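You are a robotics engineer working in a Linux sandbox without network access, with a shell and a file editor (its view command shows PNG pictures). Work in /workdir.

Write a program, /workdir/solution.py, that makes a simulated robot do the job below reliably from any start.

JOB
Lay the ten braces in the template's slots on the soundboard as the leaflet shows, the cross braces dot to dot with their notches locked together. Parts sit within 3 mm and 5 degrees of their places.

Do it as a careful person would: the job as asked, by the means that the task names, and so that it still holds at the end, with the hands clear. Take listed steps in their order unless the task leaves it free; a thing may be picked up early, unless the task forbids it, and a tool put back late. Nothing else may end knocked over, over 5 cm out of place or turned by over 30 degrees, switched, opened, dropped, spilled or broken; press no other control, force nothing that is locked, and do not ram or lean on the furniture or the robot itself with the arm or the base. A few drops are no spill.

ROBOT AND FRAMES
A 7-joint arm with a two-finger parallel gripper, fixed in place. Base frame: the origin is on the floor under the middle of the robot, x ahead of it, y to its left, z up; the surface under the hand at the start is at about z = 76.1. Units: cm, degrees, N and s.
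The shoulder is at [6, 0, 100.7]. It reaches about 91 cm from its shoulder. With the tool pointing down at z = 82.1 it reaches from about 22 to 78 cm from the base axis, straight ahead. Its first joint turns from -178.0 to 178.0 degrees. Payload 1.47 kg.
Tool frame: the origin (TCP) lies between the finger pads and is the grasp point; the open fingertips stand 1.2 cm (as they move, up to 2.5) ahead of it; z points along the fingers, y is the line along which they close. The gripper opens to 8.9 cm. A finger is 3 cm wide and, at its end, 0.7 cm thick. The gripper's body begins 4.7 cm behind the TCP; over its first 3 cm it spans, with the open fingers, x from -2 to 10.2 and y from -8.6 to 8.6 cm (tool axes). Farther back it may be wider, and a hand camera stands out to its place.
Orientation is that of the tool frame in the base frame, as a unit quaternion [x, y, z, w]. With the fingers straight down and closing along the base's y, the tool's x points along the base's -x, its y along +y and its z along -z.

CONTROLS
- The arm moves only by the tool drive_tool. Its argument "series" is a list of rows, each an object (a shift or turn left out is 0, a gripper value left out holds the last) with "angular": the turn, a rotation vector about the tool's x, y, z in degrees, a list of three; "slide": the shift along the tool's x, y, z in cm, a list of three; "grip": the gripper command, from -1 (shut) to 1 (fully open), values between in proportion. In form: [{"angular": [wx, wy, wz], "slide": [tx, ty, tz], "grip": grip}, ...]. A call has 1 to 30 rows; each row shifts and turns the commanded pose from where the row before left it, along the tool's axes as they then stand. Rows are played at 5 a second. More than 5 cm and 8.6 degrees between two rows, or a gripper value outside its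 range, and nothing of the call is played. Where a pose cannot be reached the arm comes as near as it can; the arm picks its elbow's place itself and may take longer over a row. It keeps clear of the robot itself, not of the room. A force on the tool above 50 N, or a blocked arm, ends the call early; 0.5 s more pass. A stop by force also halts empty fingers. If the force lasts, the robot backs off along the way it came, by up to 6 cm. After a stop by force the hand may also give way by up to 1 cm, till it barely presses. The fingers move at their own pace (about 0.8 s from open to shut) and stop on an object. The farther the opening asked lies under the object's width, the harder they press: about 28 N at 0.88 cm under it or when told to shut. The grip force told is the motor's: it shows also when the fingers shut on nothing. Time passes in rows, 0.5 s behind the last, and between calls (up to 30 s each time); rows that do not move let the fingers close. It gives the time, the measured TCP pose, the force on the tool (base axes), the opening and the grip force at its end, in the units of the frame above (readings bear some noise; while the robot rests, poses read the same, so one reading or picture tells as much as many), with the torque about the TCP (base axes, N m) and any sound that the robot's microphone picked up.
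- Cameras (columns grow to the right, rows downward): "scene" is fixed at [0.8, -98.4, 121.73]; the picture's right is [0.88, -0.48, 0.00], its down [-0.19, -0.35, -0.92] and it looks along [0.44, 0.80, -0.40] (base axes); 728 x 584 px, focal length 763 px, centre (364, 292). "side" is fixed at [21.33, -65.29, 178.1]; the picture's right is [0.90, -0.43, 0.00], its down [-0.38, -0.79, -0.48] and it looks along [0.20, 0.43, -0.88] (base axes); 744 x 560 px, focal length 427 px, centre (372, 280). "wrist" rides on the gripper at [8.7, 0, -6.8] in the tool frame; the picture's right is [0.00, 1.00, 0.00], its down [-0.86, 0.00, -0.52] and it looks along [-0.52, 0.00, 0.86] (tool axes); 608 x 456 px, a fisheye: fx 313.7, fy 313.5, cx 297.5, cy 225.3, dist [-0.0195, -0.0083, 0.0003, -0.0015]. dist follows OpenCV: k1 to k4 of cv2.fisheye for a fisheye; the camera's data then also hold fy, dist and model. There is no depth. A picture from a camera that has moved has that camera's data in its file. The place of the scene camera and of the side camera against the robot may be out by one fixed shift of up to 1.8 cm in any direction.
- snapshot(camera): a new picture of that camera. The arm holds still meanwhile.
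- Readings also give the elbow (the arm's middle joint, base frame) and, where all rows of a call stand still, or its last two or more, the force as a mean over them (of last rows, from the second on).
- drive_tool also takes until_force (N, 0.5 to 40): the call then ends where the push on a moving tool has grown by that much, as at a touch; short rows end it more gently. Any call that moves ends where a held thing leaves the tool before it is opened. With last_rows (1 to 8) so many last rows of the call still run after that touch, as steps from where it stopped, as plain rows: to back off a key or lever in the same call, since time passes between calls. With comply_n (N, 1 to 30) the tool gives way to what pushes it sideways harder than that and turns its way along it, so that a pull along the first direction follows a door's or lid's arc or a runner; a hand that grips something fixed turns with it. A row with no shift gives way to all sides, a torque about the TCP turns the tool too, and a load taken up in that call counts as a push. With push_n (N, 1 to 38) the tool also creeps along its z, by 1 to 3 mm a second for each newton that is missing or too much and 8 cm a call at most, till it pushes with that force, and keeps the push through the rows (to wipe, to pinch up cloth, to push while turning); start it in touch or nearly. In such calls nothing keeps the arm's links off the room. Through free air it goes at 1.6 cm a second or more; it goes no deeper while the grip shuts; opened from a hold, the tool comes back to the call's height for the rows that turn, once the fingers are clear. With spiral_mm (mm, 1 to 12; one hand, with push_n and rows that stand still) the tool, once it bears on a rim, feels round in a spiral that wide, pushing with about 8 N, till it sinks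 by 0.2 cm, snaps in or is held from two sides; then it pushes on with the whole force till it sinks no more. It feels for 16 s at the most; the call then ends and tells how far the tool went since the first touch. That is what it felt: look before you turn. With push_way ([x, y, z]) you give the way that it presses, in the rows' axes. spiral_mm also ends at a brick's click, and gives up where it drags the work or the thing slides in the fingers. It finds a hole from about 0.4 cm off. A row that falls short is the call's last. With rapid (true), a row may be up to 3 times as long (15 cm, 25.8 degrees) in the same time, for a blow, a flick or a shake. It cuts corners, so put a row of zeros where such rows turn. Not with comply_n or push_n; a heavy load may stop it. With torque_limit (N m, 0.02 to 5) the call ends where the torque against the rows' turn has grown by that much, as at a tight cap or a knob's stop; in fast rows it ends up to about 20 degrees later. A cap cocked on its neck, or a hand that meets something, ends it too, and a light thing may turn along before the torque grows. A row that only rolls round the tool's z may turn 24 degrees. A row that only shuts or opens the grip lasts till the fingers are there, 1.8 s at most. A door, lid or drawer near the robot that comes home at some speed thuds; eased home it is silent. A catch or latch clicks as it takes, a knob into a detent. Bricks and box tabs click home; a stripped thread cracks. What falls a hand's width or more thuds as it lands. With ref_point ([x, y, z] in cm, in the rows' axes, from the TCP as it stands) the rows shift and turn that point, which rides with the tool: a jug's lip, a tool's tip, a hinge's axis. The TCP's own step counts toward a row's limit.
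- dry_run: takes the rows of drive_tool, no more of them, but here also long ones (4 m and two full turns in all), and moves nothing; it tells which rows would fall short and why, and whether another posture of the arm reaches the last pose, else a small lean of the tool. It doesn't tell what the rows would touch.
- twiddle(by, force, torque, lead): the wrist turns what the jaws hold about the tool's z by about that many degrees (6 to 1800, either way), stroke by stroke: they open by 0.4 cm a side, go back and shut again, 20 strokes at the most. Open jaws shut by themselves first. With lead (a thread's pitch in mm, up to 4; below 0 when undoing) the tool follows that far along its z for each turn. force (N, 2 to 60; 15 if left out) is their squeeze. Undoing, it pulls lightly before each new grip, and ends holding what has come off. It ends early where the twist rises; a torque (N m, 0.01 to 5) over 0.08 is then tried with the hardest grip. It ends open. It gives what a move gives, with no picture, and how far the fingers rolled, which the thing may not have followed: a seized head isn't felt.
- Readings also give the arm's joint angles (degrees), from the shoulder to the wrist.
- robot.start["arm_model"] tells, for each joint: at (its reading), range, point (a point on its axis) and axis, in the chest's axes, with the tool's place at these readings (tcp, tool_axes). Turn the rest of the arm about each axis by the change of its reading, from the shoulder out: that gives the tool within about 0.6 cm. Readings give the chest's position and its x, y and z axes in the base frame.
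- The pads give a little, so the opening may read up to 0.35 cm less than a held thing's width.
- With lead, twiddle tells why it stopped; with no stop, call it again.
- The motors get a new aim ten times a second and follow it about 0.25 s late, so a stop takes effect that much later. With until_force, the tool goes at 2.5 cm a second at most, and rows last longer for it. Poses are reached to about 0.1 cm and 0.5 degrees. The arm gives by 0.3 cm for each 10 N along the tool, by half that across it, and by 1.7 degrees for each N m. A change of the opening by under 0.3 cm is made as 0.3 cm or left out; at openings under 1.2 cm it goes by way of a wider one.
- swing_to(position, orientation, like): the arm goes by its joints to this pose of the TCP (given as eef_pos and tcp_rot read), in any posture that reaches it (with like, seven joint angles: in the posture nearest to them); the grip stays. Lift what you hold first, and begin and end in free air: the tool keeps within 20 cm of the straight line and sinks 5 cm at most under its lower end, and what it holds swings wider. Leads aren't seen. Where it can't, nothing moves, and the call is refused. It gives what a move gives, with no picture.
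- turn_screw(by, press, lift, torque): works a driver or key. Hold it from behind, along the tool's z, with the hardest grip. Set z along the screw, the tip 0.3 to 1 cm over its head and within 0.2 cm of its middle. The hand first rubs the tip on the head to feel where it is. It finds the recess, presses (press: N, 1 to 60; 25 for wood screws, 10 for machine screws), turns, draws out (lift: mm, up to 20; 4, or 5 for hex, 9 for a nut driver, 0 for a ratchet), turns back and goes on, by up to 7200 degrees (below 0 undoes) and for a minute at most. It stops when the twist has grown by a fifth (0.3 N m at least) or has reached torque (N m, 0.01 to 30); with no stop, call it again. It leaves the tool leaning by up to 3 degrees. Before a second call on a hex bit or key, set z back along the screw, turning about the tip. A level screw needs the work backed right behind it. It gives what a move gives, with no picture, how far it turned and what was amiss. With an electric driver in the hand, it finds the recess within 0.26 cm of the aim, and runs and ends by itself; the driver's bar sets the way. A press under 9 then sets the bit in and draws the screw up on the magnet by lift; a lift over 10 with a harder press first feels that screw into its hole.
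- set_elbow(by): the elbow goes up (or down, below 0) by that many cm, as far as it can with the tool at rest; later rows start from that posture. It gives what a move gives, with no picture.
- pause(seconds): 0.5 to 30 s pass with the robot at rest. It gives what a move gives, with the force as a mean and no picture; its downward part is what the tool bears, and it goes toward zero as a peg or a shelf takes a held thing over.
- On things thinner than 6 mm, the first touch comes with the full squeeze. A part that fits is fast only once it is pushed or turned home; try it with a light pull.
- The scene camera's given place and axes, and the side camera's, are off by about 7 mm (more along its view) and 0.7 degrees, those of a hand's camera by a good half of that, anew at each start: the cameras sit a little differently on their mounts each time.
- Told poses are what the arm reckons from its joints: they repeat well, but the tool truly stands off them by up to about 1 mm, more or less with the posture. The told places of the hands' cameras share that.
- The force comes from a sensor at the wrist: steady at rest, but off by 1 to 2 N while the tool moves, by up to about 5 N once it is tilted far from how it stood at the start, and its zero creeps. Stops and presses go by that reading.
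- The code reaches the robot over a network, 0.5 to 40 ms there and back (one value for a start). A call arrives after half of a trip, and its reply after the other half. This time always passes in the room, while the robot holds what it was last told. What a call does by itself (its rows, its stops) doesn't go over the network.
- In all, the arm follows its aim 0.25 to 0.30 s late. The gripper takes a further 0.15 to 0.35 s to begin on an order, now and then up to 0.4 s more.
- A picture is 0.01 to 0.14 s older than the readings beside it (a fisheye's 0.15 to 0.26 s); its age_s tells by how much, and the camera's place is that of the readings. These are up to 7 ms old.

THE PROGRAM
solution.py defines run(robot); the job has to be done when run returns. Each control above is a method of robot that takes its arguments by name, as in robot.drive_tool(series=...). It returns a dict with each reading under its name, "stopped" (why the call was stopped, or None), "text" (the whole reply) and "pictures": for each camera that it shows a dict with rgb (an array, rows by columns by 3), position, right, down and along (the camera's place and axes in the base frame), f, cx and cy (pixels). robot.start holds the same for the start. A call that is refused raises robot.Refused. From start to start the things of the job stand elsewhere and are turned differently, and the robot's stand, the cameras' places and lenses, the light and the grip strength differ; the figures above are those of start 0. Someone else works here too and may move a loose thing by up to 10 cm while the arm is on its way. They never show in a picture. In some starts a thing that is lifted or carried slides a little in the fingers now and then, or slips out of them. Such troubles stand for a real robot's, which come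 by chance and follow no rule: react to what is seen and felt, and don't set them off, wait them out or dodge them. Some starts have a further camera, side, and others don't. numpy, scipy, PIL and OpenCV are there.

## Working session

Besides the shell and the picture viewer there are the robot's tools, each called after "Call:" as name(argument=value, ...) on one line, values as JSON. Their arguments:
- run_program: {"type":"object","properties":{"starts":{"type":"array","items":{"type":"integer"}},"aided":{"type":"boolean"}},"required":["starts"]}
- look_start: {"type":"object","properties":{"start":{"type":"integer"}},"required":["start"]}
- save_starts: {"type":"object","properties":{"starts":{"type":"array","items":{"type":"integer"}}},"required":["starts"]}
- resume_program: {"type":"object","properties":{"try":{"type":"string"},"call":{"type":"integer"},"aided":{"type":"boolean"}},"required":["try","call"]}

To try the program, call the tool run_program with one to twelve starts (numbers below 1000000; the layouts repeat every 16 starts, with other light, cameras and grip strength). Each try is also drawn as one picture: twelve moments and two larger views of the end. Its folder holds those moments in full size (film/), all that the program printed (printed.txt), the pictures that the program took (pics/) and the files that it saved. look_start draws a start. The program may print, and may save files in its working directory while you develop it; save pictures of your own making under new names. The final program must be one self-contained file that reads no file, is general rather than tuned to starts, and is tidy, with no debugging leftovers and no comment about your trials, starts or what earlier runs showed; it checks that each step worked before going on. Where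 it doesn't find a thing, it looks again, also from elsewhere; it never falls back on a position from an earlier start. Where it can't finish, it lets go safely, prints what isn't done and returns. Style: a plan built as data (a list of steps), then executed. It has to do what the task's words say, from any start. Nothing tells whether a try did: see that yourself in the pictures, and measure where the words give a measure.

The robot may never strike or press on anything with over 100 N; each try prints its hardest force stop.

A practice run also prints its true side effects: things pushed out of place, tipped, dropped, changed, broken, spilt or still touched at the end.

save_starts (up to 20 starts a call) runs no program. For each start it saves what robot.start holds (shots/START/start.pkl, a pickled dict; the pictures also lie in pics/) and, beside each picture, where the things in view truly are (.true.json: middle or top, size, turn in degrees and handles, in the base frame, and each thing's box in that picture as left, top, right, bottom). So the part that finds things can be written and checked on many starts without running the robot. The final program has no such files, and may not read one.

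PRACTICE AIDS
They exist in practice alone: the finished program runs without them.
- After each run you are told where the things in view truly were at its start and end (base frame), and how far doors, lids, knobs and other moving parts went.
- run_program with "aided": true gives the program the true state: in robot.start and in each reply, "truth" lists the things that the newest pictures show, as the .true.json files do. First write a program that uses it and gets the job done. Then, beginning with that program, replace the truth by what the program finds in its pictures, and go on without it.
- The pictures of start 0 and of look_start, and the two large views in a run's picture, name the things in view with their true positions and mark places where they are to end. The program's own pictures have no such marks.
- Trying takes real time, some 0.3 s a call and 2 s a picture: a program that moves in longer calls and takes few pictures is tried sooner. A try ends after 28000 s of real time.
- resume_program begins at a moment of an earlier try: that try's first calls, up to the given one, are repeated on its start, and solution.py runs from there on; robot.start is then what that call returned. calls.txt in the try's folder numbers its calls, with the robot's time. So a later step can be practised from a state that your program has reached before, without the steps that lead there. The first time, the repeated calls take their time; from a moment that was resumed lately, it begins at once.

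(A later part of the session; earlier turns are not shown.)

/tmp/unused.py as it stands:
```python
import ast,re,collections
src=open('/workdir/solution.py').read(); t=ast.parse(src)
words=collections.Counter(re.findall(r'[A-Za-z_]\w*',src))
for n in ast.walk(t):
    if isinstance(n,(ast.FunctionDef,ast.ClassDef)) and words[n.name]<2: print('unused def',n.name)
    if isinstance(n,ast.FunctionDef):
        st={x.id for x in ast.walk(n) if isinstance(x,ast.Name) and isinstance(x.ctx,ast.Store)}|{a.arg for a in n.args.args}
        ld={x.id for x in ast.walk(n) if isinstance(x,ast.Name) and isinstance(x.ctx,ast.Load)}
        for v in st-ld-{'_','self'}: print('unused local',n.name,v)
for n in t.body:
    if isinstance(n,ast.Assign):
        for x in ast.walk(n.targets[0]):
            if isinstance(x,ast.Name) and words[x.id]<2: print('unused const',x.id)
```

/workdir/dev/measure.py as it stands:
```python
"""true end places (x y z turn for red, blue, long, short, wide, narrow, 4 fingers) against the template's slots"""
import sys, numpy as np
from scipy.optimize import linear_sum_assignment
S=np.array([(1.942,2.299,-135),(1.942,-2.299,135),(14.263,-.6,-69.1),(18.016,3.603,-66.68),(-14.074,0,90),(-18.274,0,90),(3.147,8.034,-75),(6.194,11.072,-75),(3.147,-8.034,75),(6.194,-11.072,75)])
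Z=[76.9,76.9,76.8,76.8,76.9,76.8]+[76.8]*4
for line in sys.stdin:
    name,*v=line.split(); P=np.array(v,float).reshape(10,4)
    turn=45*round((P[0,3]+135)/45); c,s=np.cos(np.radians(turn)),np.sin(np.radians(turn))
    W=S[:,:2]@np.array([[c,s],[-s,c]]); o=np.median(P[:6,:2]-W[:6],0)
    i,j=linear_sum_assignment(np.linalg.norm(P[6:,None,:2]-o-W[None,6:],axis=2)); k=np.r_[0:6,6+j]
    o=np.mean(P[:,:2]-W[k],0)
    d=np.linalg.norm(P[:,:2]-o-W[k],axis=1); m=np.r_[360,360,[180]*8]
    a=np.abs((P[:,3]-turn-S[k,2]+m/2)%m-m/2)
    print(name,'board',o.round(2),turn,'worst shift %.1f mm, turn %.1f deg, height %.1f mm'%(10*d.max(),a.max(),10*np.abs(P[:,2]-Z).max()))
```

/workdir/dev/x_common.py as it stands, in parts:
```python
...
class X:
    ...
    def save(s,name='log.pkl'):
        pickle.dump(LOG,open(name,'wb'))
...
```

```bash
cd /workdir; cmp solution.py runs/061_start112/solution.py && echo same; python3 dev/measure.py <<'EOF'
112 39.2 -4.2 76.9 -45 43.8 -4.2 76.9 -135 42.1 8.1 76.8 21 37.9 11.8 76.8 -157 41.5 -20.2 76.9 0 41.5 -24.4 76.8 0 52.7 0.0 76.8 165 30.4 0.0 76.8 15 49.6 -3.0 76.8 165 33.5 -3.0 76.8 15
113 34.2 35.3 76.9 0 37.5 38.5 76.9 -90 27.5 46.0 76.8 66 22.0 45.8 76.8 -112 47.1 25.7 76.9 45 50.1 22.7 76.8 45 40.7 47.8 76.8 30 29.3 32.2 76.8 60 40.7 43.5 76.8 -150 25.0 32.1 76.8 60
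114 39.2 -9.2 76.9 -45 43.8 -9.2 76.9 -135 42.0 3.1 76.8 -159 37.9 6.8 76.8 -157 41.5 -25.2 76.9 180 41.4 -29.4 76.8 180 33.5 -8.1 76.8 -165 30.4 -5.0 76.8 -165 52.6 -5.0 76.8 165 49.6 -8.0 76.8 -15
115 44.2 5.8 76.9 -45 48.8 5.7 76.9 -135 47.1 18.1 76.8 -159 43.0 21.9 76.8 -157 46.5 -10.2 76.9 -180 46.5 -14.4 76.8 0 38.5 7.0 76.8 15 35.5 10.0 76.8 -165 57.6 10.0 76.8 165 54.6 7.0 76.8 165
116 41.3 28.3 76.9 0 44.5 31.5 76.9 -90 34.7 39.0 76.8 -114 29.0 38.6 76.8 -112 54.2 18.6 76.9 45 57.2 15.6 76.8 45 36.4 25.1 76.8 -120 47.8 36.5 76.8 -150 32.1 25.2 76.8 -120 47.8 40.8 76.8 30
117 39.2 -9.3 76.9 -45 43.8 -9.3 76.9 -135 42.0 3.1 76.8 21 38.0 6.9 76.8 23 41.5 -25.2 76.9 0 41.5 -29.4 76.8 180 30.4 -5.0 76.8 -164 52.6 -5.0 76.8 -15 49.6 -8.0 76.8 165 33.5 -8.0 76.8 -165
118 37.8 38.9 76.9 0 41.0 42.2 76.9 -90 31.1 49.6 76.8 -114 25.5 49.3 76.8 -111 50.7 29.2 76.9 45 53.6 26.2 76.8 45 32.9 35.8 76.8 -120 28.6 35.7 76.8 -120 44.3 51.4 76.8 30 44.3 47.1 76.8 -150
119 39.2 5.8 76.9 -45 43.8 5.7 76.9 -135 42.1 18.1 76.8 -159 38.0 21.9 76.8 -157 41.5 -10.2 76.9 180 41.5 -14.4 76.8 0 49.6 7.0 76.8 -15 52.7 10.0 76.8 165 33.6 7.0 76.8 15 30.4 10.0 76.8 15
120 39.2 -9.2 76.9 -45 43.8 -9.2 76.9 -135 42.0 3.1 76.8 -159 37.8 6.8 76.8 23 41.4 -25.2 76.9 0 41.5 -29.4 76.8 0 33.5 -8.0 76.8 -165 30.4 -5.0 76.8 15 49.6 -8.0 76.8 -15 52.6 -5.0 76.8 -15
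121 34.3 35.3 76.9 0 37.5 38.6 76.9 -90 27.6 46.1 76.8 -114 21.9 45.8 76.8 68 47.2 25.7 76.9 45 50.1 22.7 76.8 45 40.8 43.6 76.8 30 29.3 32.2 76.8 -120 25.1 32.2 76.8 60 40.8 47.9 76.8 30
122 44.2 -9.3 76.9 -45 48.8 -9.3 76.9 -135 47.0 3.1 76.8 21 42.9 6.8 76.8 23 46.5 -25.2 76.9 180 46.5 -29.5 76.8 180 57.7 -5.0 76.8 164 35.4 -4.9 76.8 15 38.5 -8.0 76.8 15 54.5 -8.0 76.8 -15
123 34.2 35.3 76.9 0 37.5 38.6 76.9 -90 27.5 46.1 76.8 66 21.9 45.7 76.8 -112 47.1 25.6 76.9 45 50.1 22.6 76.8 45 40.7 43.6 76.8 -150 25.0 32.1 76.8 60 40.8 47.8 76.8 -150 29.4 32.2 76.8 60
EOF
cat > dev/ends.py <<'EOF'
import glob,sys
from PIL import Image, ImageDraw
ds=sorted(glob.glob(f'/workdir/runs/{sys.argv[1]}_start*'))
W=Image.new('RGB',(480*4,400*((len(ds)+3)//4)))
for i,d in enumerate(ds):
    im=Image.open(sorted(glob.glob(d+'/pics/*wrist.png'))[-3]).convert('RGB').crop((64,0,544,400)); ImageDraw.Draw(im).text((5,5),d[-8:],fill='yellow'); W.paste(im,(480*(i%4),400*(i//4)))
W.save('/tmp/ends.png')
EOF
python3 dev/ends.py 061
```

```text
same
112 board [41.52 -6.16] 90 worst shift 1.1 mm, turn 0.3 deg, height 0.0 mm
113 board [37.21 35.58] 135 worst shift 1.1 mm, turn 0.3 deg, height 0.0 mm
114 board [ 41.49 -11.17] 90 worst shift 1.0 mm, turn 0.3 deg, height 0.0 mm
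115 board [46.53  3.84] 90 worst shift 0.9 mm, turn 0.3 deg, height 0.0 mm
116 board [44.3  28.54] 135 worst shift 1.3 mm, turn 0.3 deg, height 0.0 mm
117 board [ 41.51 -11.17] 90 worst shift 1.1 mm, turn 1.0 deg, height 0.0 mm
118 board [40.78 39.16] 135 worst shift 1.1 mm, turn 0.7 deg, height 0.0 mm
119 board [41.54  3.84] 90 worst shift 0.9 mm, turn 0.3 deg, height 0.0 mm
120 board [ 41.48 -11.16] 90 worst shift 1.0 mm, turn 0.3 deg, height 0.0 mm
121 board [37.26 35.63] 135 worst shift 1.1 mm, turn 0.3 deg, height 0.0 mm
122 board [ 46.5  -11.18] 90 worst shift 1.3 mm, turn 1.0 deg, height 0.0 mm
123 board [37.22 35.58] 135 worst shift 1.3 mm, turn 0.3 deg, height 0.0 mm
```

View /tmp/ends.png

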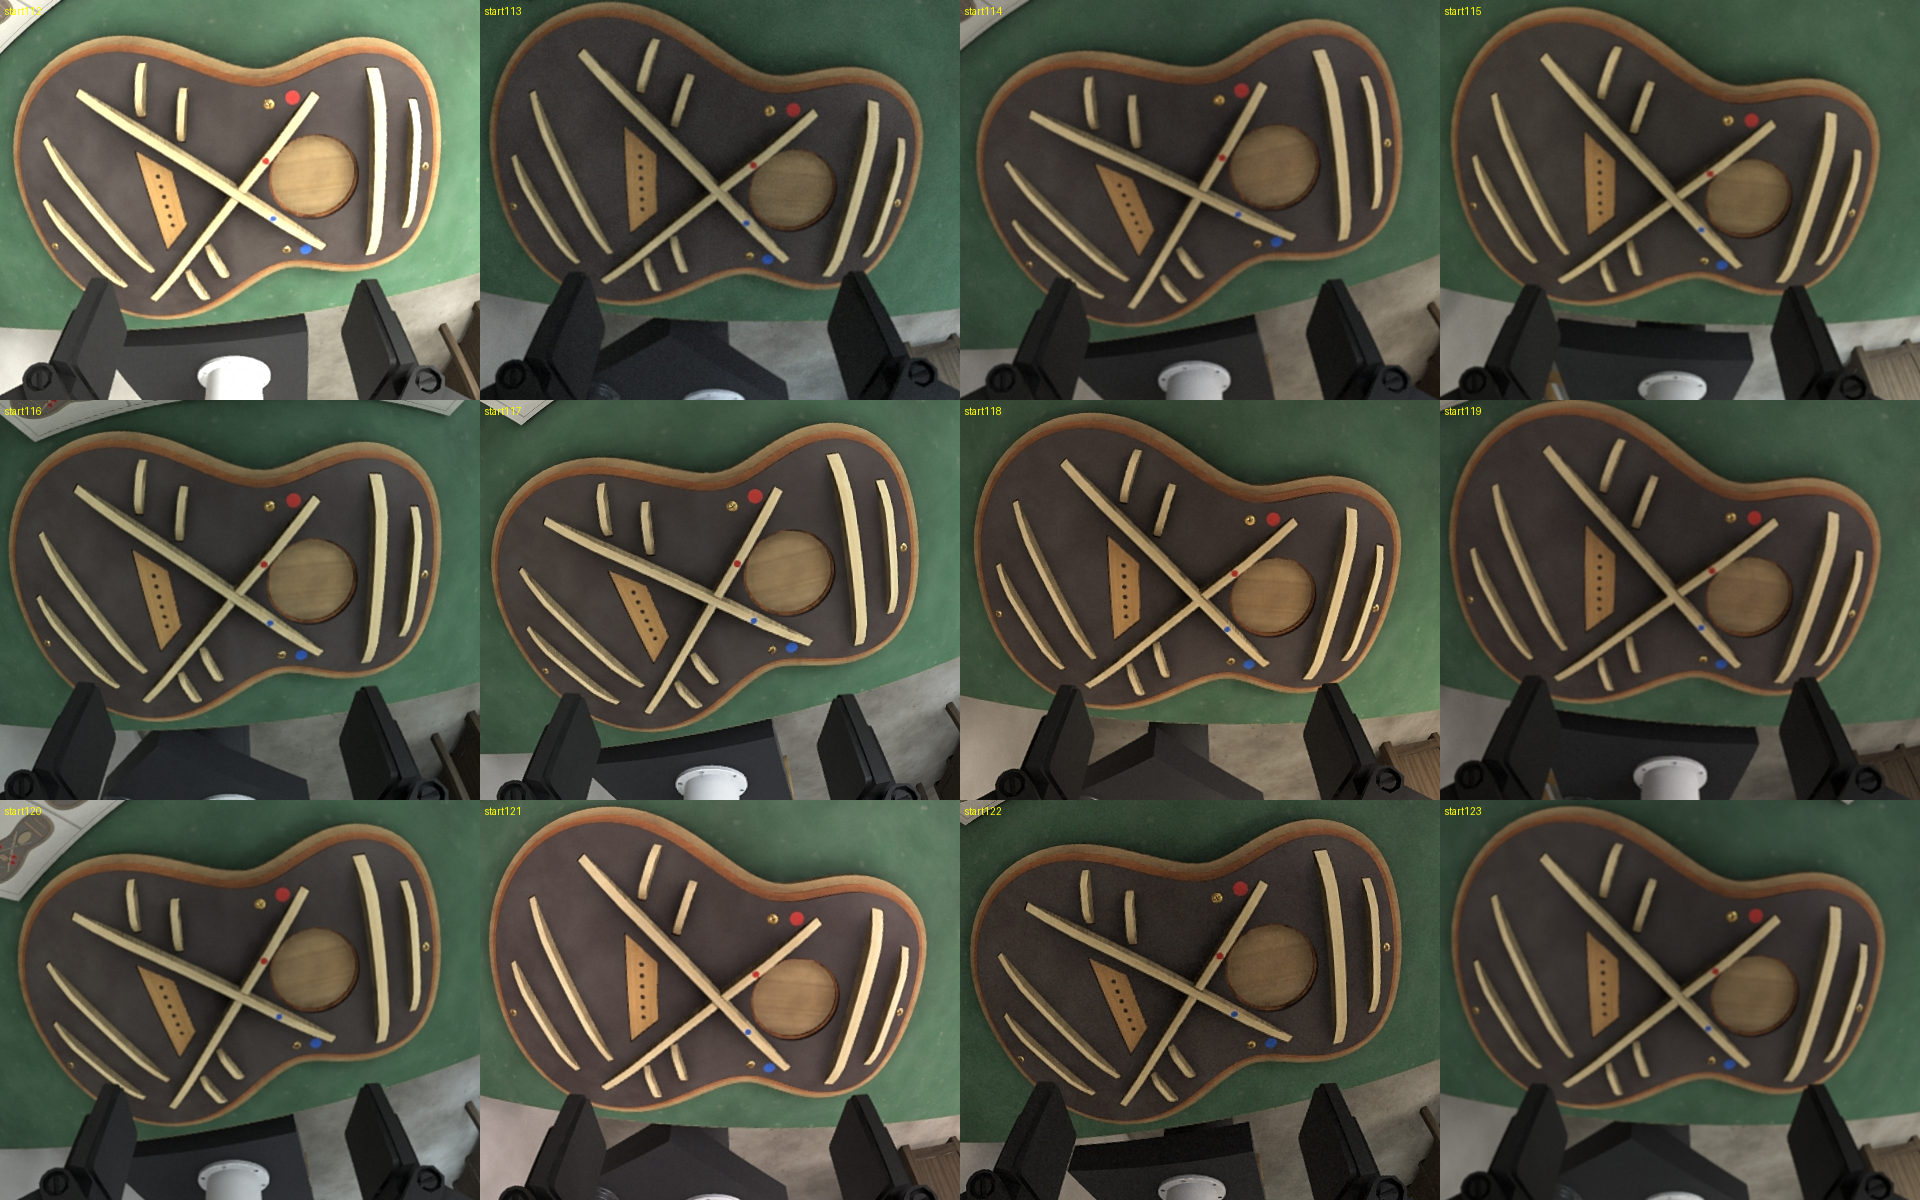

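Call:
run_program(starts=[124,125,126,127,200,301,402,503,604,705,806,907])

```text
start 124: the program ran to its end; ended at 433 s after 290 calls; force stops 0; side effects: none; picture: runs/062_start124/film.png
truly, at the start (base frame, cm): red-dotted cross brace middle [45.6, 47.3, 74.8], turned -166.0 degrees; blue-dotted cross brace middle [48.2, 28.0, 74.8], turned 4.0 degrees; long tone bar middle [54.1, 23.3, 74.7], turned -2.0 degrees; short tone bar middle [63.7, -43.7, 74.7], turned 6.0 degrees; wide transverse brace middle [48.6, -33.6, 74.8], turned -7.0 degrees; narrow transverse brace middle [58.8, -56.1, 74.7], turned -90.0 degrees; finger brace middle [41.9, -43.6, 74.7], turned -164.0 degrees; finger brace middle [29.9, -13.2, 74.7], turned 115.0 degrees; finger brace middle [36.1, -51.7, 74.7], turned -178.0 degrees; finger brace middle [53.1, -43.0, 74.7], turned -77.0 degrees
truly, at the end (base frame, cm): red-dotted cross brace middle [44.2, -4.3, 76.9], turned -45.0 degrees; blue-dotted cross brace middle [48.7, -4.3, 76.9], turned -135.0 degrees; long tone bar middle [47.1, 8.1, 76.8], turned 21.0 degrees; short tone bar middle [42.9, 11.9, 76.8], turned 24.0 degrees; wide transverse brace middle [46.5, -20.2, 76.9], turned 0.0 degrees; narrow transverse brace middle [46.5, -24.4, 76.8], turned 0.0 degrees; finger brace middle [54.6, -3.1, 76.8], turned 165.0 degrees; finger brace middle [38.4, -3.0, 76.8], turned -165.0 degrees; finger brace middle [57.7, 0.0, 76.8], turned 165.0 degrees; finger brace middle [35.5, 0.0, 76.8], turned 15.0 degrees; leaflet middle [83.5, -5.4, 87.3], turned -71.0 degrees
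All ten braces sit in their slots.

start 125: the program ran to its end; ended at 528 s after 333 calls; force stops 0; side effects: none; picture: runs/062_start125/film.png
truly, at the start (base frame, cm): red-dotted cross brace middle [22.8, 57.9, 74.8], turned 49.0 degrees; blue-dotted cross brace middle [17.0, 60.0, 74.8], turned 47.0 degrees; long tone bar middle [7.7, 65.5, 74.7], turned -173.0 degrees; short tone bar middle [74.7, -2.8, 74.7], turned -146.0 degrees; wide transverse brace middle [65.6, 13.8, 74.8], turned -85.0 degrees; narrow transverse brace middle [78.9, 7.3, 74.7], turned -134.0 degrees; finger brace middle [65.5, -6.8, 74.7], turned -42.0 degrees; finger brace middle [42.5, 4.5, 74.7], turned 136.0 degrees; finger brace middle [30.7, 18.7, 74.7], turned 145.0 degrees; finger brace middle [59.5, 1.2, 74.7], turned 156.0 degrees
truly, at the end (base frame, cm): red-dotted cross brace middle [37.8, 31.8, 76.9], turned 0.0 degrees; blue-dotted cross brace middle [41.0, 35.0, 76.9], turned -90.0 degrees; long tone bar middle [31.0, 42.5, 76.8], turned -114.0 degrees; short tone bar middle [25.4, 42.3, 76.8], turned -112.0 degrees; wide transverse brace middle [50.7, 22.1, 76.9], turned -135.0 degrees; narrow transverse brace middle [53.7, 19.2, 76.8], turned -135.0 degrees; finger brace middle [44.3, 44.3, 76.8], turned 30.0 degrees; finger brace middle [28.5, 28.6, 76.8], turned -120.0 degrees; finger brace middle [32.9, 28.7, 76.8], turned -120.0 degrees; finger brace middle [44.3, 40.1, 76.8], turned -150.0 degrees; leaflet middle [65.9, 59.4, 87.3], turned -34.0 degrees
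All ten braces sit in their slots.

start 126: the program ran to its end; ended at 452 s after 318 calls; force stops 0; side effects: none; picture: runs/062_start126/film.png
truly, at the start (base frame, cm): red-dotted cross brace middle [42.9, 36.8, 74.8], turned 1.0 degrees; blue-dotted cross brace middle [44.7, 55.9, 74.8], turned 26.0 degrees; long tone bar middle [42.0, 43.7, 74.7], turned -21.0 degrees; short tone bar middle [55.2, -33.1, 74.7], turned -33.0 degrees; wide transverse brace middle [66.7, -16.8, 74.8], turned -86.0 degrees; narrow transverse brace middle [41.3, -39.7, 74.7], turned -70.0 degrees; finger brace middle [31.4, -18.4, 74.7], turned 135.0 degrees; finger brace middle [38.6, -25.5, 74.7], turned 91.0 degrees; finger brace middle [29.4, -4.7, 74.7], turned -44.0 degrees; finger brace middle [34.4, -34.0, 74.7], turned 116.0 degrees; leaflet middle [77.1, 16.6, 87.3], turned -87.0 degrees
truly, at the end (base frame, cm): red-dotted cross brace middle [44.2, 5.7, 76.9], turned -45.0 degrees; blue-dotted cross brace middle [48.8, 5.7, 76.9], turned -135.0 degrees; long tone bar middle [47.0, 18.1, 76.8], turned 21.0 degrees; short tone bar middle [42.8, 21.8, 76.8], turned 23.0 degrees; wide transverse brace middle [46.4, -10.2, 76.9], turned 0.0 degrees; narrow transverse brace middle [46.5, -14.4, 76.8], turned 0.0 degrees; finger brace middle [35.5, 10.0, 76.8], turned -165.0 degrees; finger brace middle [54.6, 7.0, 76.8], turned 165.0 degrees; finger brace middle [38.6, 7.0, 76.8], turned 15.0 degrees; finger brace middle [57.7, 10.0, 76.8], turned 165.0 degrees; leaflet middle [77.1, 16.6, 87.3], turned -87.0 degrees
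All ten braces sit in their slots.

start 127: the program ran to its end; ended at 446 s after 294 calls; force stops 0; side effects: none; picture: runs/062_start127/film.png
truly, at the start (base frame, cm): red-dotted cross brace middle [36.9, 23.7, 74.8], turned 177.0 degrees; blue-dotted cross brace middle [44.2, 33.4, 74.8], turned 1.0 degrees; long tone bar middle [58.7, 40.4, 74.7], turned 6.0 degrees; short tone bar middle [44.8, -52.0, 74.7], turned -46.0 degrees; wide transverse brace middle [48.0, -31.3, 74.8], turned 9.0 degrees; narrow transverse brace middle [57.0, -55.1, 74.7], turned -80.0 degrees; finger brace middle [71.2, -37.9, 74.7], turned -140.0 degrees; finger brace middle [31.2, -52.0, 74.7], turned 62.0 degrees; finger brace middle [53.7, -39.2, 74.7], turned 72.0 degrees; finger brace middle [25.2, -25.0, 74.7], turned -14.0 degrees
truly, at the end (base frame, cm): red-dotted cross brace middle [39.2, -4.2, 76.9], turned -45.0 degrees; blue-dotted cross brace middle [43.8, -4.2, 76.9], turned -135.0 degrees; long tone bar middle [42.1, 8.1, 76.8], turned 21.0 degrees; short tone bar middle [37.8, 11.8, 76.8], turned 23.0 degrees; wide transverse brace middle [41.5, -20.2, 76.9], turned 0.0 degrees; narrow transverse brace middle [41.4, -24.4, 76.8], turned 0.0 degrees; finger brace middle [52.7, 0.0, 76.8], turned -15.0 degrees; finger brace middle [49.5, -3.0, 76.8], turned 165.0 degrees; finger brace middle [30.4, 0.0, 76.8], turned 16.0 degrees; finger brace middle [33.5, -3.0, 76.8], turned 15.0 degrees; leaflet middle [75.4, -9.5, 87.3], turned -105.0 degrees
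All ten braces sit in their slots.

start 200: the program ran to its end; ended at 433 s after 295 calls; force stops 0; side effects: none; picture: runs/062_start200/film.png
truly, at the start (base frame, cm): red-dotted cross brace middle [48.6, 17.3, 74.8], turned -2.0 degrees; blue-dotted cross brace middle [36.8, 25.2, 74.8], turned 7.0 degrees; long tone bar middle [50.6, 33.1, 74.7], turned 157.0 degrees; short tone bar middle [36.4, -59.5, 74.7], turned -45.0 degrees; wide transverse brace middle [58.4, -47.1, 74.8], turned 0.0 degrees; narrow transverse brace middle [51.2, -39.8, 74.7], turned -1.0 degrees; finger brace middle [24.2, -33.2, 74.7], turned 105.0 degrees; finger brace middle [30.1, -35.0, 74.7], turned 168.0 degrees; finger brace middle [38.9, -39.7, 74.7], turned -127.0 degrees; finger brace middle [33.8, -44.2, 74.7], turned -9.0 degrees
truly, at the end (base frame, cm): red-dotted cross brace middle [39.2, -9.3, 76.9], turned -45.0 degrees; blue-dotted cross brace middle [43.8, -9.2, 76.9], turned -135.0 degrees; long tone bar middle [42.1, 3.1, 76.8], turned -159.0 degrees; short tone bar middle [37.8, 6.9, 76.8], turned 23.0 degrees; wide transverse brace middle [41.5, -25.2, 76.9], turned 0.0 degrees; narrow transverse brace middle [41.5, -29.4, 76.8], turned 0.0 degrees; finger brace middle [33.5, -8.0, 76.8], turned -165.0 degrees; finger brace middle [30.4, -5.0, 76.8], turned 16.0 degrees; finger brace middle [49.6, -8.0, 76.8], turned -15.0 degrees; finger brace middle [52.7, -5.0, 76.8], turned -15.0 degrees; leaflet middle [73.5, -9.6, 87.3], turned -75.0 degrees
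All ten braces sit in their slots.

start 301: the program ran to its end; ended at 450 s after 302 calls; force stops 0; side effects: none; picture: runs/062_start301/film.png
truly, at the start (base frame, cm): red-dotted cross brace middle [22.8, 57.9, 74.8], turned 49.0 degrees; blue-dotted cross brace middle [17.0, 60.0, 74.8], turned 47.0 degrees; long tone bar middle [7.7, 65.5, 74.7], turned -173.0 degrees; short tone bar middle [74.7, -2.8, 74.7], turned -146.0 degrees; wide transverse brace middle [65.6, 13.8, 74.8], turned -85.0 degrees; narrow transverse brace middle [78.9, 7.3, 74.7], turned -134.0 degrees; finger brace middle [65.5, -6.8, 74.7], turned -42.0 degrees; finger brace middle [42.5, 4.5, 74.7], turned 136.0 degrees; finger brace middle [30.7, 18.7, 74.7], turned 145.0 degrees; finger brace middle [59.5, 1.2, 74.7], turned 156.0 degrees
truly, at the end (base frame, cm): red-dotted cross brace middle [37.8, 31.8, 76.9], turned 0.0 degrees; blue-dotted cross brace middle [41.0, 35.0, 76.9], turned -90.0 degrees; long tone bar middle [31.0, 42.6, 76.8], turned -114.0 degrees; short tone bar middle [25.4, 42.2, 76.8], turned -112.0 degrees; wide transverse brace middle [50.7, 22.1, 76.9], turned -135.0 degrees; narrow transverse brace middle [53.7, 19.1, 76.8], turned -135.0 degrees; finger brace middle [44.3, 44.4, 76.8], turned 30.0 degrees; finger brace middle [28.6, 28.7, 76.8], turned -120.0 degrees; finger brace middle [32.9, 28.7, 76.8], turned -120.0 degrees; finger brace middle [44.2, 40.0, 76.8], turned -150.0 degrees; leaflet middle [65.9, 59.4, 87.3], turned -34.0 degrees
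All ten braces sit in their slots.

start 402: the program ran to its end; ended at 489 s after 310 calls; force stops 0; side effects: none; picture: runs/062_start402/film.png
truly, at the start (base frame, cm): red-dotted cross brace middle [50.6, 24.1, 74.8], turned -171.0 degrees; blue-dotted cross brace middle [52.1, 17.7, 74.8], turned -175.0 degrees; long tone bar middle [52.2, 38.8, 74.7], turned 135.0 degrees; short tone bar middle [34.0, -53.6, 74.7], turned 50.0 degrees; wide transverse brace middle [60.4, -40.0, 74.8], turned 157.0 degrees; narrow transverse brace middle [30.4, -41.5, 74.7], turned 154.0 degrees; finger brace middle [46.9, -37.1, 74.7], turned 56.0 degrees; finger brace middle [44.9, -46.4, 74.7], turned -56.0 degrees; finger brace middle [46.4, -62.6, 74.7], turned 165.0 degrees; finger brace middle [52.5, -55.2, 74.7], turned -3.0 degrees
truly, at the end (base frame, cm): red-dotted cross brace middle [39.2, -9.2, 76.9], turned -45.0 degrees; blue-dotted cross brace middle [43.8, -9.2, 76.9], turned -135.0 degrees; long tone bar middle [42.0, 3.0, 76.8], turned -159.0 degrees; short tone bar middle [38.0, 6.8, 76.8], turned -157.0 degrees; wide transverse brace middle [41.5, -25.2, 76.9], turned -180.0 degrees; narrow transverse brace middle [41.4, -29.5, 76.8], turned 180.0 degrees; finger brace middle [33.5, -7.9, 76.8], turned -165.0 degrees; finger brace middle [30.3, -5.0, 76.8], turned -165.0 degrees; finger brace middle [52.6, -5.0, 76.8], turned 165.0 degrees; finger brace middle [49.5, -8.1, 76.8], turned -15.0 degrees; leaflet middle [75.3, -8.7, 87.3], turned -90.0 degrees
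All ten braces sit in their slots.

start 503: the program ran to its end; ended at 448 s after 291 calls; force stops 0; side effects: none; picture: runs/062_start503/film.png
truly, at the start (base frame, cm): red-dotted cross brace middle [40.5, 35.0, 74.8], turned 0.0 degrees; blue-dotted cross brace middle [42.6, 31.8, 74.8], turned 178.0 degrees; long tone bar middle [40.9, 44.4, 74.7], turned 170.0 degrees; short tone bar middle [64.0, -36.8, 74.7], turned -128.0 degrees; wide transverse brace middle [37.9, -46.3, 74.8], turned -172.0 degrees; narrow transverse brace middle [38.1, -25.8, 74.7], turned -4.0 degrees; finger brace middle [29.1, -31.9, 74.7], turned -78.0 degrees; finger brace middle [50.2, -28.8, 74.7], turned -132.0 degrees; finger brace middle [47.1, -21.8, 74.7], turned 9.0 degrees; finger brace middle [26.8, -23.8, 74.7], turned 31.0 degrees
truly, at the end (base frame, cm): red-dotted cross brace middle [39.2, 5.8, 76.9], turned -45.0 degrees; blue-dotted cross brace middle [43.8, 5.8, 76.9], turned -135.0 degrees; long tone bar middle [42.0, 18.1, 76.8], turned -159.0 degrees; short tone bar middle [38.0, 21.9, 76.8], turned -157.0 degrees; wide transverse brace middle [41.4, -10.2, 76.9], turned -180.0 degrees; narrow transverse brace middle [41.5, -14.5, 76.8], turned 0.0 degrees; finger brace middle [49.6, 6.9, 76.8], turned -15.0 degrees; finger brace middle [52.6, 10.0, 76.8], turned 165.0 degrees; finger brace middle [33.5, 7.0, 76.8], turned 15.0 degrees; finger brace middle [30.5, 10.0, 76.8], turned 15.0 degrees; leaflet middle [71.1, 16.0, 87.3], turned -86.0 degrees
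All ten braces sit in their slots.

start 604: the program ran to its end; ended at 432 s after 291 calls; force stops 0; side effects: none; picture: runs/062_start604/film.png
truly, at the start (base frame, cm): red-dotted cross brace middle [45.6, 47.3, 74.8], turned -166.0 degrees; blue-dotted cross brace middle [48.2, 28.0, 74.8], turned 4.0 degrees; long tone bar middle [54.1, 23.3, 74.7], turned -2.0 degrees; short tone bar middle [63.7, -43.7, 74.7], turned 6.0 degrees; wide transverse brace middle [48.6, -33.6, 74.8], turned -7.0 degrees; narrow transverse brace middle [58.8, -56.1, 74.7], turned -90.0 degrees; finger brace middle [41.9, -43.6, 74.7], turned -164.0 degrees; finger brace middle [29.9, -13.2, 74.7], turned 115.0 degrees; finger brace middle [36.1, -51.7, 74.7], turned -178.0 degrees; finger brace middle [53.1, -43.0, 74.7], turned -77.0 degrees
truly, at the end (base frame, cm): red-dotted cross brace middle [44.2, -4.2, 76.9], turned -45.0 degrees; blue-dotted cross brace middle [48.7, -4.3, 76.9], turned -135.0 degrees; long tone bar middle [47.0, 8.0, 76.8], turned 21.0 degrees; short tone bar middle [42.8, 11.8, 76.8], turned 24.0 degrees; wide transverse brace middle [46.4, -20.2, 76.9], turned 0.0 degrees; narrow transverse brace middle [46.5, -24.5, 76.8], turned 0.0 degrees; finger brace middle [54.5, -3.1, 76.8], turned 165.0 degrees; finger brace middle [38.6, -3.0, 76.8], turned -165.0 degrees; finger brace middle [57.7, 0.0, 76.8], turned 165.0 degrees; finger brace middle [35.5, 0.0, 76.8], turned 15.0 degrees; leaflet middle [83.5, -5.4, 87.3], turned -71.0 degrees
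All ten braces sit in their slots.

start 705: the program ran to its end; ended at 535 s after 346 calls; force stops 0; side effects: none; picture: runs/062_start705/film.png
truly, at the start (base frame, cm): red-dotted cross brace middle [12.0, 51.3, 74.8], turned 40.0 degrees; blue-dotted cross brace middle [17.6, 64.5, 74.8], turned 48.0 degrees; long tone bar middle [6.1, 71.6, 74.7], turned -51.0 degrees; short tone bar middle [74.6, 0.1, 74.7], turned -159.0 degrees; wide transverse brace middle [67.6, 23.9, 74.8], turned 54.0 degrees; narrow transverse brace middle [53.2, 0.0, 74.7], turned -13.0 degrees; finger brace middle [78.7, 22.2, 74.7], turned 8.0 degrees; finger brace middle [28.8, 21.5, 74.7], turned 31.0 degrees; finger brace middle [50.8, 10.7, 74.7], turned -155.0 degrees; finger brace middle [34.0, 14.6, 74.7], turned -51.0 degrees
truly, at the end (base frame, cm): red-dotted cross brace middle [34.2, 35.3, 76.9], turned 0.0 degrees; blue-dotted cross brace middle [37.5, 38.5, 76.9], turned -90.0 degrees; long tone bar middle [27.5, 46.0, 76.8], turned 66.0 degrees; short tone bar middle [21.9, 45.8, 76.8], turned -112.0 degrees; wide transverse brace middle [47.1, 25.7, 76.9], turned 45.0 degrees; narrow transverse brace middle [50.1, 22.6, 76.8], turned 45.0 degrees; finger brace middle [40.7, 47.8, 76.8], turned 30.0 degrees; finger brace middle [29.3, 32.1, 76.8], turned 60.0 degrees; finger brace middle [40.8, 43.5, 76.8], turned -150.0 degrees; finger brace middle [25.0, 32.2, 76.8], turned 60.0 degrees; leaflet middle [60.1, 61.1, 87.3], turned -30.0 degrees
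The narrow transverse brace: it slipped out of the fingers.
All ten braces sit in their slots.

start 806: the program ran to its end; ended at 463 s after 281 calls; force stops 0; side effects: none; picture: runs/062_start806/film.png
truly, at the start (base frame, cm): red-dotted cross brace middle [21.6, 62.7, 74.8], turned 40.0 degrees; blue-dotted cross brace middle [16.6, 67.0, 74.8], turned -133.0 degrees; long tone bar middle [4.9, 73.1, 74.7], turned -72.0 degrees; short tone bar middle [76.1, -2.0, 74.7], turned -159.0 degrees; wide transverse brace middle [78.0, 32.3, 74.8], turned -128.0 degrees; narrow transverse brace middle [69.9, 14.5, 74.7], turned 41.0 degrees; finger brace middle [31.0, 24.3, 74.7], turned -72.0 degrees; finger brace middle [56.5, 16.4, 74.7], turned -153.0 degrees; finger brace middle [53.3, 2.8, 74.7], turned -59.0 degrees; finger brace middle [67.0, 29.5, 74.7], turned -123.0 degrees
truly, at the end (base frame, cm): red-dotted cross brace middle [37.7, 38.9, 76.9], turned 0.0 degrees; blue-dotted cross brace middle [41.0, 42.2, 76.9], turned -90.0 degrees; long tone bar middle [31.1, 49.7, 76.8], turned -114.0 degrees; short tone bar middle [25.5, 49.4, 76.8], turned -111.0 degrees; wide transverse brace middle [50.6, 29.2, 76.9], turned 45.0 degrees; narrow transverse brace middle [53.7, 26.2, 76.8], turned 45.0 degrees; finger brace middle [32.9, 35.8, 76.8], turned -120.0 degrees; finger brace middle [28.6, 35.8, 76.8], turned -120.0 degrees; finger brace middle [44.2, 51.3, 76.8], turned 30.0 degrees; finger brace middle [44.3, 47.1, 76.8], turned -150.0 degrees; leaflet middle [68.5, 62.6, 87.3], turned -41.0 degrees
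All ten braces sit in their slots.

start 907: the program ran to its end; ended at 504 s after 340 calls; force stops 0; side effects: none; picture: runs/062_start907/film.png
truly, at the start (base frame, cm): red-dotted cross brace middle [10.0, 64.5, 74.8], turned 63.0 degrees; blue-dotted cross brace middle [-0.5, 72.2, 74.8], turned 23.0 degrees; long tone bar middle [18.1, 59.9, 74.7], turned 46.0 degrees; short tone bar middle [55.8, 40.5, 74.7], turned 151.0 degrees; wide transverse brace middle [73.7, 30.7, 74.8], turned -116.0 degrees; narrow transverse brace middle [79.4, 5.5, 74.7], turned 38.0 degrees; finger brace middle [54.8, -4.2, 74.7], turned -95.0 degrees; finger brace middle [58.6, 18.1, 74.7], turned 77.0 degrees; finger brace middle [64.9, -3.7, 74.7], turned 118.0 degrees; finger brace middle [52.5, 11.4, 74.7], turned -9.0 degrees
truly, at the end (base frame, cm): red-dotted cross brace middle [34.2, 35.4, 76.9], turned 0.0 degrees; blue-dotted cross brace middle [37.5, 38.6, 76.9], turned -90.0 degrees; long tone bar middle [27.5, 46.0, 76.8], turned 66.0 degrees; short tone bar middle [21.9, 45.7, 76.8], turned -112.0 degrees; wide transverse brace middle [47.1, 25.6, 76.9], turned 45.0 degrees; narrow transverse brace middle [50.1, 22.7, 76.8], turned 45.0 degrees; finger brace middle [40.7, 47.8, 76.8], turned -150.0 degrees; finger brace middle [25.0, 32.3, 76.8], turned 60.0 degrees; finger brace middle [40.7, 43.6, 76.8], turned -150.0 degrees; finger brace middle [29.4, 32.2, 76.8], turned 60.0 degrees; leaflet middle [59.9, 62.7, 87.3], turned -58.0 degrees
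The finger brace: it has slid in the fingers.
All ten braces sit in their slots.
```

```bash
cd /workdir; python3 dev/measure.py <<'EOF'
124 44.2 -4.3 76.9 -45 48.7 -4.3 76.9 -135 47.1 8.1 76.8 21 42.9 11.9 76.8 24 46.5 -20.2 76.9 0 46.5 -24.4 76.8 0 54.6 -3.1 76.8 165 38.4 -3.0 76.8 -165 57.7 0.0 76.8 165 35.5 0.0 76.8 15
125 37.8 31.8 76.9 0 41.0 35.0 76.9 -90 31.0 42.5 76.8 -114 25.4 42.3 76.8 -112 50.7 22.1 76.9 -135 53.7 19.2 76.8 -135 44.3 44.3 76.8 30 28.5 28.6 76.8 -120 32.9 28.7 76.8 -120 44.3 40.1 76.8 -150
126 44.2 5.7 76.9 -45 48.8 5.7 76.9 -135 47.0 18.1 76.8 21 42.8 21.8 76.8 23 46.4 -10.2 76.9 0 46.5 -14.4 76.8 0 35.5 10.0 76.8 -165 54.6 7.0 76.8 165 38.6 7.0 76.8 15 57.7 10.0 76.8 165
127 39.2 -4.2 76.9 -45 43.8 -4.2 76.9 -135 42.1 8.1 76.8 21 37.8 11.8 76.8 23 41.5 -20.2 76.9 0 41.4 -24.4 76.8 0 52.7 0.0 76.8 -15 49.5 -3.0 76.8 165 30.4 0.0 76.8 16 33.5 -3.0 76.8 15
200 39.2 -9.3 76.9 -45 43.8 -9.2 76.9 -135 42.1 3.1 76.8 -159 37.8 6.9 76.8 23 41.5 -25.2 76.9 0 41.5 -29.4 76.8 0 33.5 -8.0 76.8 -165 30.4 -5.0 76.8 16 49.6 -8.0 76.8 -15 52.7 -5.0 76.8 -15
301 37.8 31.8 76.9 0 41.0 35.0 76.9 -90 31.0 42.6 76.8 -114 25.4 42.2 76.8 -112 50.7 22.1 76.9 -135 53.7 19.1 76.8 -135 44.3 44.4 76.8 30 28.6 28.7 76.8 -120 32.9 28.7 76.8 -120 44.2 40.0 76.8 -150
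402 39.2 -9.2 76.9 -45 43.8 -9.2 76.9 -135 42.0 3.0 76.8 -159 38.0 6.8 76.8 -157 41.5 -25.2 76.9 -180 41.4 -29.5 76.8 180 33.5 -7.9 76.8 -165 30.3 -5.0 76.8 -165 52.6 -5.0 76.8 165 49.5 -8.1 76.8 -15
503 39.2 5.8 76.9 -45 43.8 5.8 76.9 -135 42.0 18.1 76.8 -159 38.0 21.9 76.8 -157 41.4 -10.2 76.9 -180 41.5 -14.5 76.8 0 49.6 6.9 76.8 -15 52.6 10.0 76.8 165 33.5 7.0 76.8 15 30.5 10.0 76.8 15
604 44.2 -4.2 76.9 -45 48.7 -4.3 76.9 -135 47.0 8.0 76.8 21 42.8 11.8 76.8 24 46.4 -20.2 76.9 0 46.5 -24.5 76.8 0 54.5 -3.1 76.8 165 38.6 -3.0 76.8 -165 57.7 0.0 76.8 165 35.5 0.0 76.8 15
705 34.2 35.3 76.9 0 37.5 38.5 76.9 -90 27.5 46.0 76.8 66 21.9 45.8 76.8 -112 47.1 25.7 76.9 45 50.1 22.6 76.8 45 40.7 47.8 76.8 30 29.3 32.1 76.8 60 40.8 43.5 76.8 -150 25.0 32.2 76.8 60
806 37.7 38.9 76.9 0 41.0 42.2 76.9 -90 31.1 49.7 76.8 -114 25.5 49.4 76.8 -111 50.6 29.2 76.9 45 53.7 26.2 76.8 45 32.9 35.8 76.8 -120 28.6 35.8 76.8 -120 44.2 51.3 76.8 30 44.3 47.1 76.8 -150
907 34.2 35.4 76.9 0 37.5 38.6 76.9 -90 27.5 46.0 76.8 66 21.9 45.7 76.8 -112 47.1 25.6 76.9 45 50.1 22.7 76.8 45 40.7 47.8 76.8 -150 25.0 32.3 76.8 60 40.7 43.6 76.8 -150 29.4 32.2 76.8 60
EOF
python3 dev/ends.py 062; cmp solution.py runs/062_start907/solution.py && echo same; grep -c "truth\|open(\|pickle\|DEV" solution.py; python3 /tmp/unused.py
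```

```text
124 board [46.51 -6.18] 90 worst shift 1.3 mm, turn 0.7 deg, height 0.0 mm
125 board [40.76 32.08] 135 worst shift 1.4 mm, turn 0.3 deg, height 0.0 mm
126 board [46.51  3.82] 90 worst shift 1.3 mm, turn 0.3 deg, height 0.0 mm
127 board [41.49 -6.16] 90 worst shift 1.4 mm, turn 1.0 deg, height 0.0 mm
200 board [ 41.51 -11.16] 90 worst shift 1.2 mm, turn 1.0 deg, height 0.0 mm
301 board [40.76 32.08] 135 worst shift 1.4 mm, turn 0.3 deg, height 0.0 mm
402 board [ 41.48 -11.18] 90 worst shift 1.4 mm, turn 0.3 deg, height 0.0 mm
503 board [41.51  3.83] 90 worst shift 1.2 mm, turn 0.3 deg, height 0.0 mm
604 board [46.49 -6.2 ] 90 worst shift 1.5 mm, turn 0.7 deg, height 0.0 mm
705 board [37.21 35.57] 135 worst shift 1.3 mm, turn 0.3 deg, height 0.0 mm
806 board [40.76 39.18] 135 worst shift 1.2 mm, turn 0.7 deg, height 0.0 mm
907 board [37.21 35.61] 135 worst shift 1.4 mm, turn 0.3 deg, height 0.0 mm
same
1
```

View /tmp/ends.png

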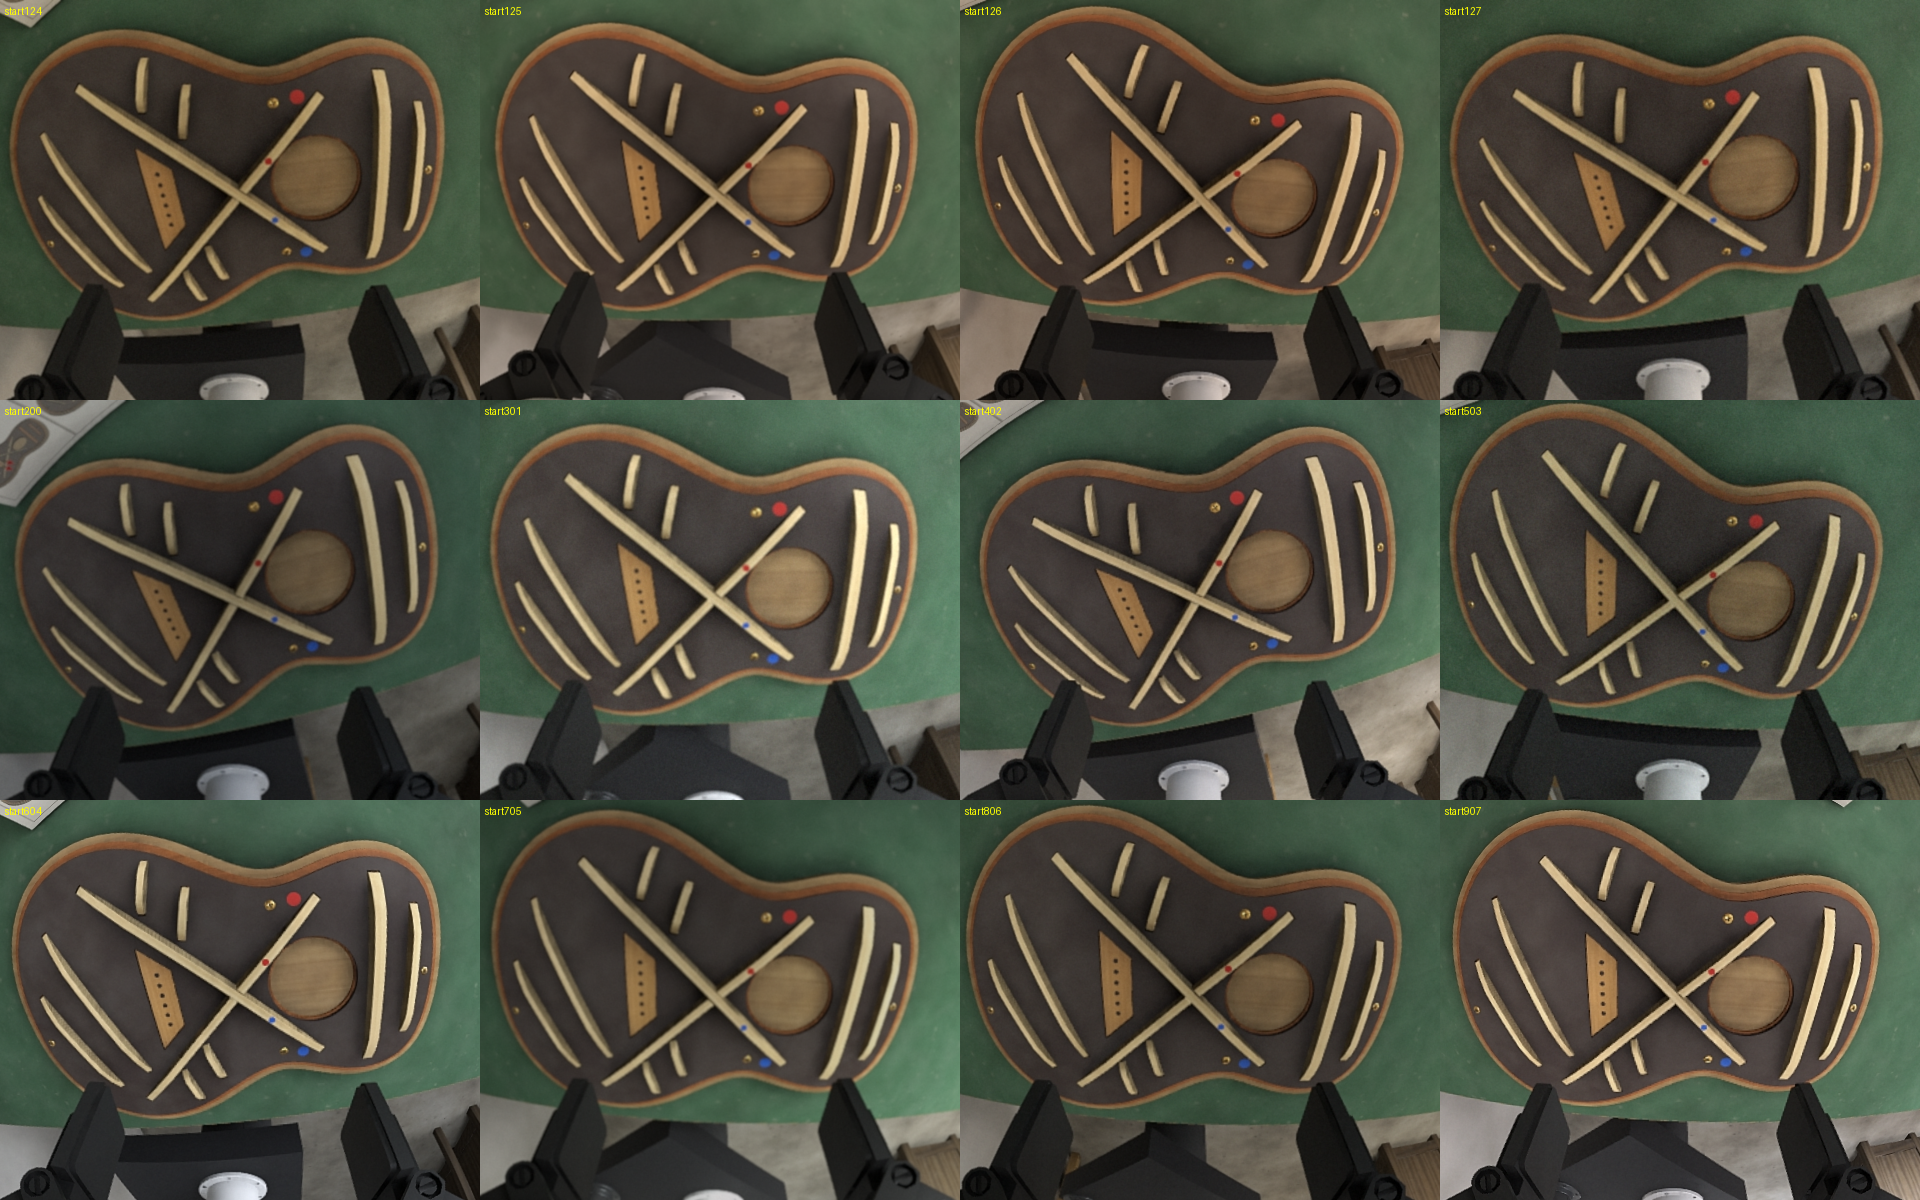

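```bash
cd /workdir; grep -n "truth\|open(\|pickle\|DEV" solution.py; tail -8 solution.py; ls -l solution.py
```

```text
1720:        A brace that has sunk in the fingers is in truth lower than that. Rubbing on the red brace


def run(robot):
    job = Job(robot)
    job.tried("Stopping", job.work)
    job.tried("Drawing the hand clear", job.rise, 10)
    missing = [step.kind.name for step in job.steps_left()]
    print("Not laid: " + ", ".join(missing) + "." if missing else "All ten braces sit in their slots.")
-rw-r--r-- 1 agent agent 90119 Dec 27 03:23 solution.py
```

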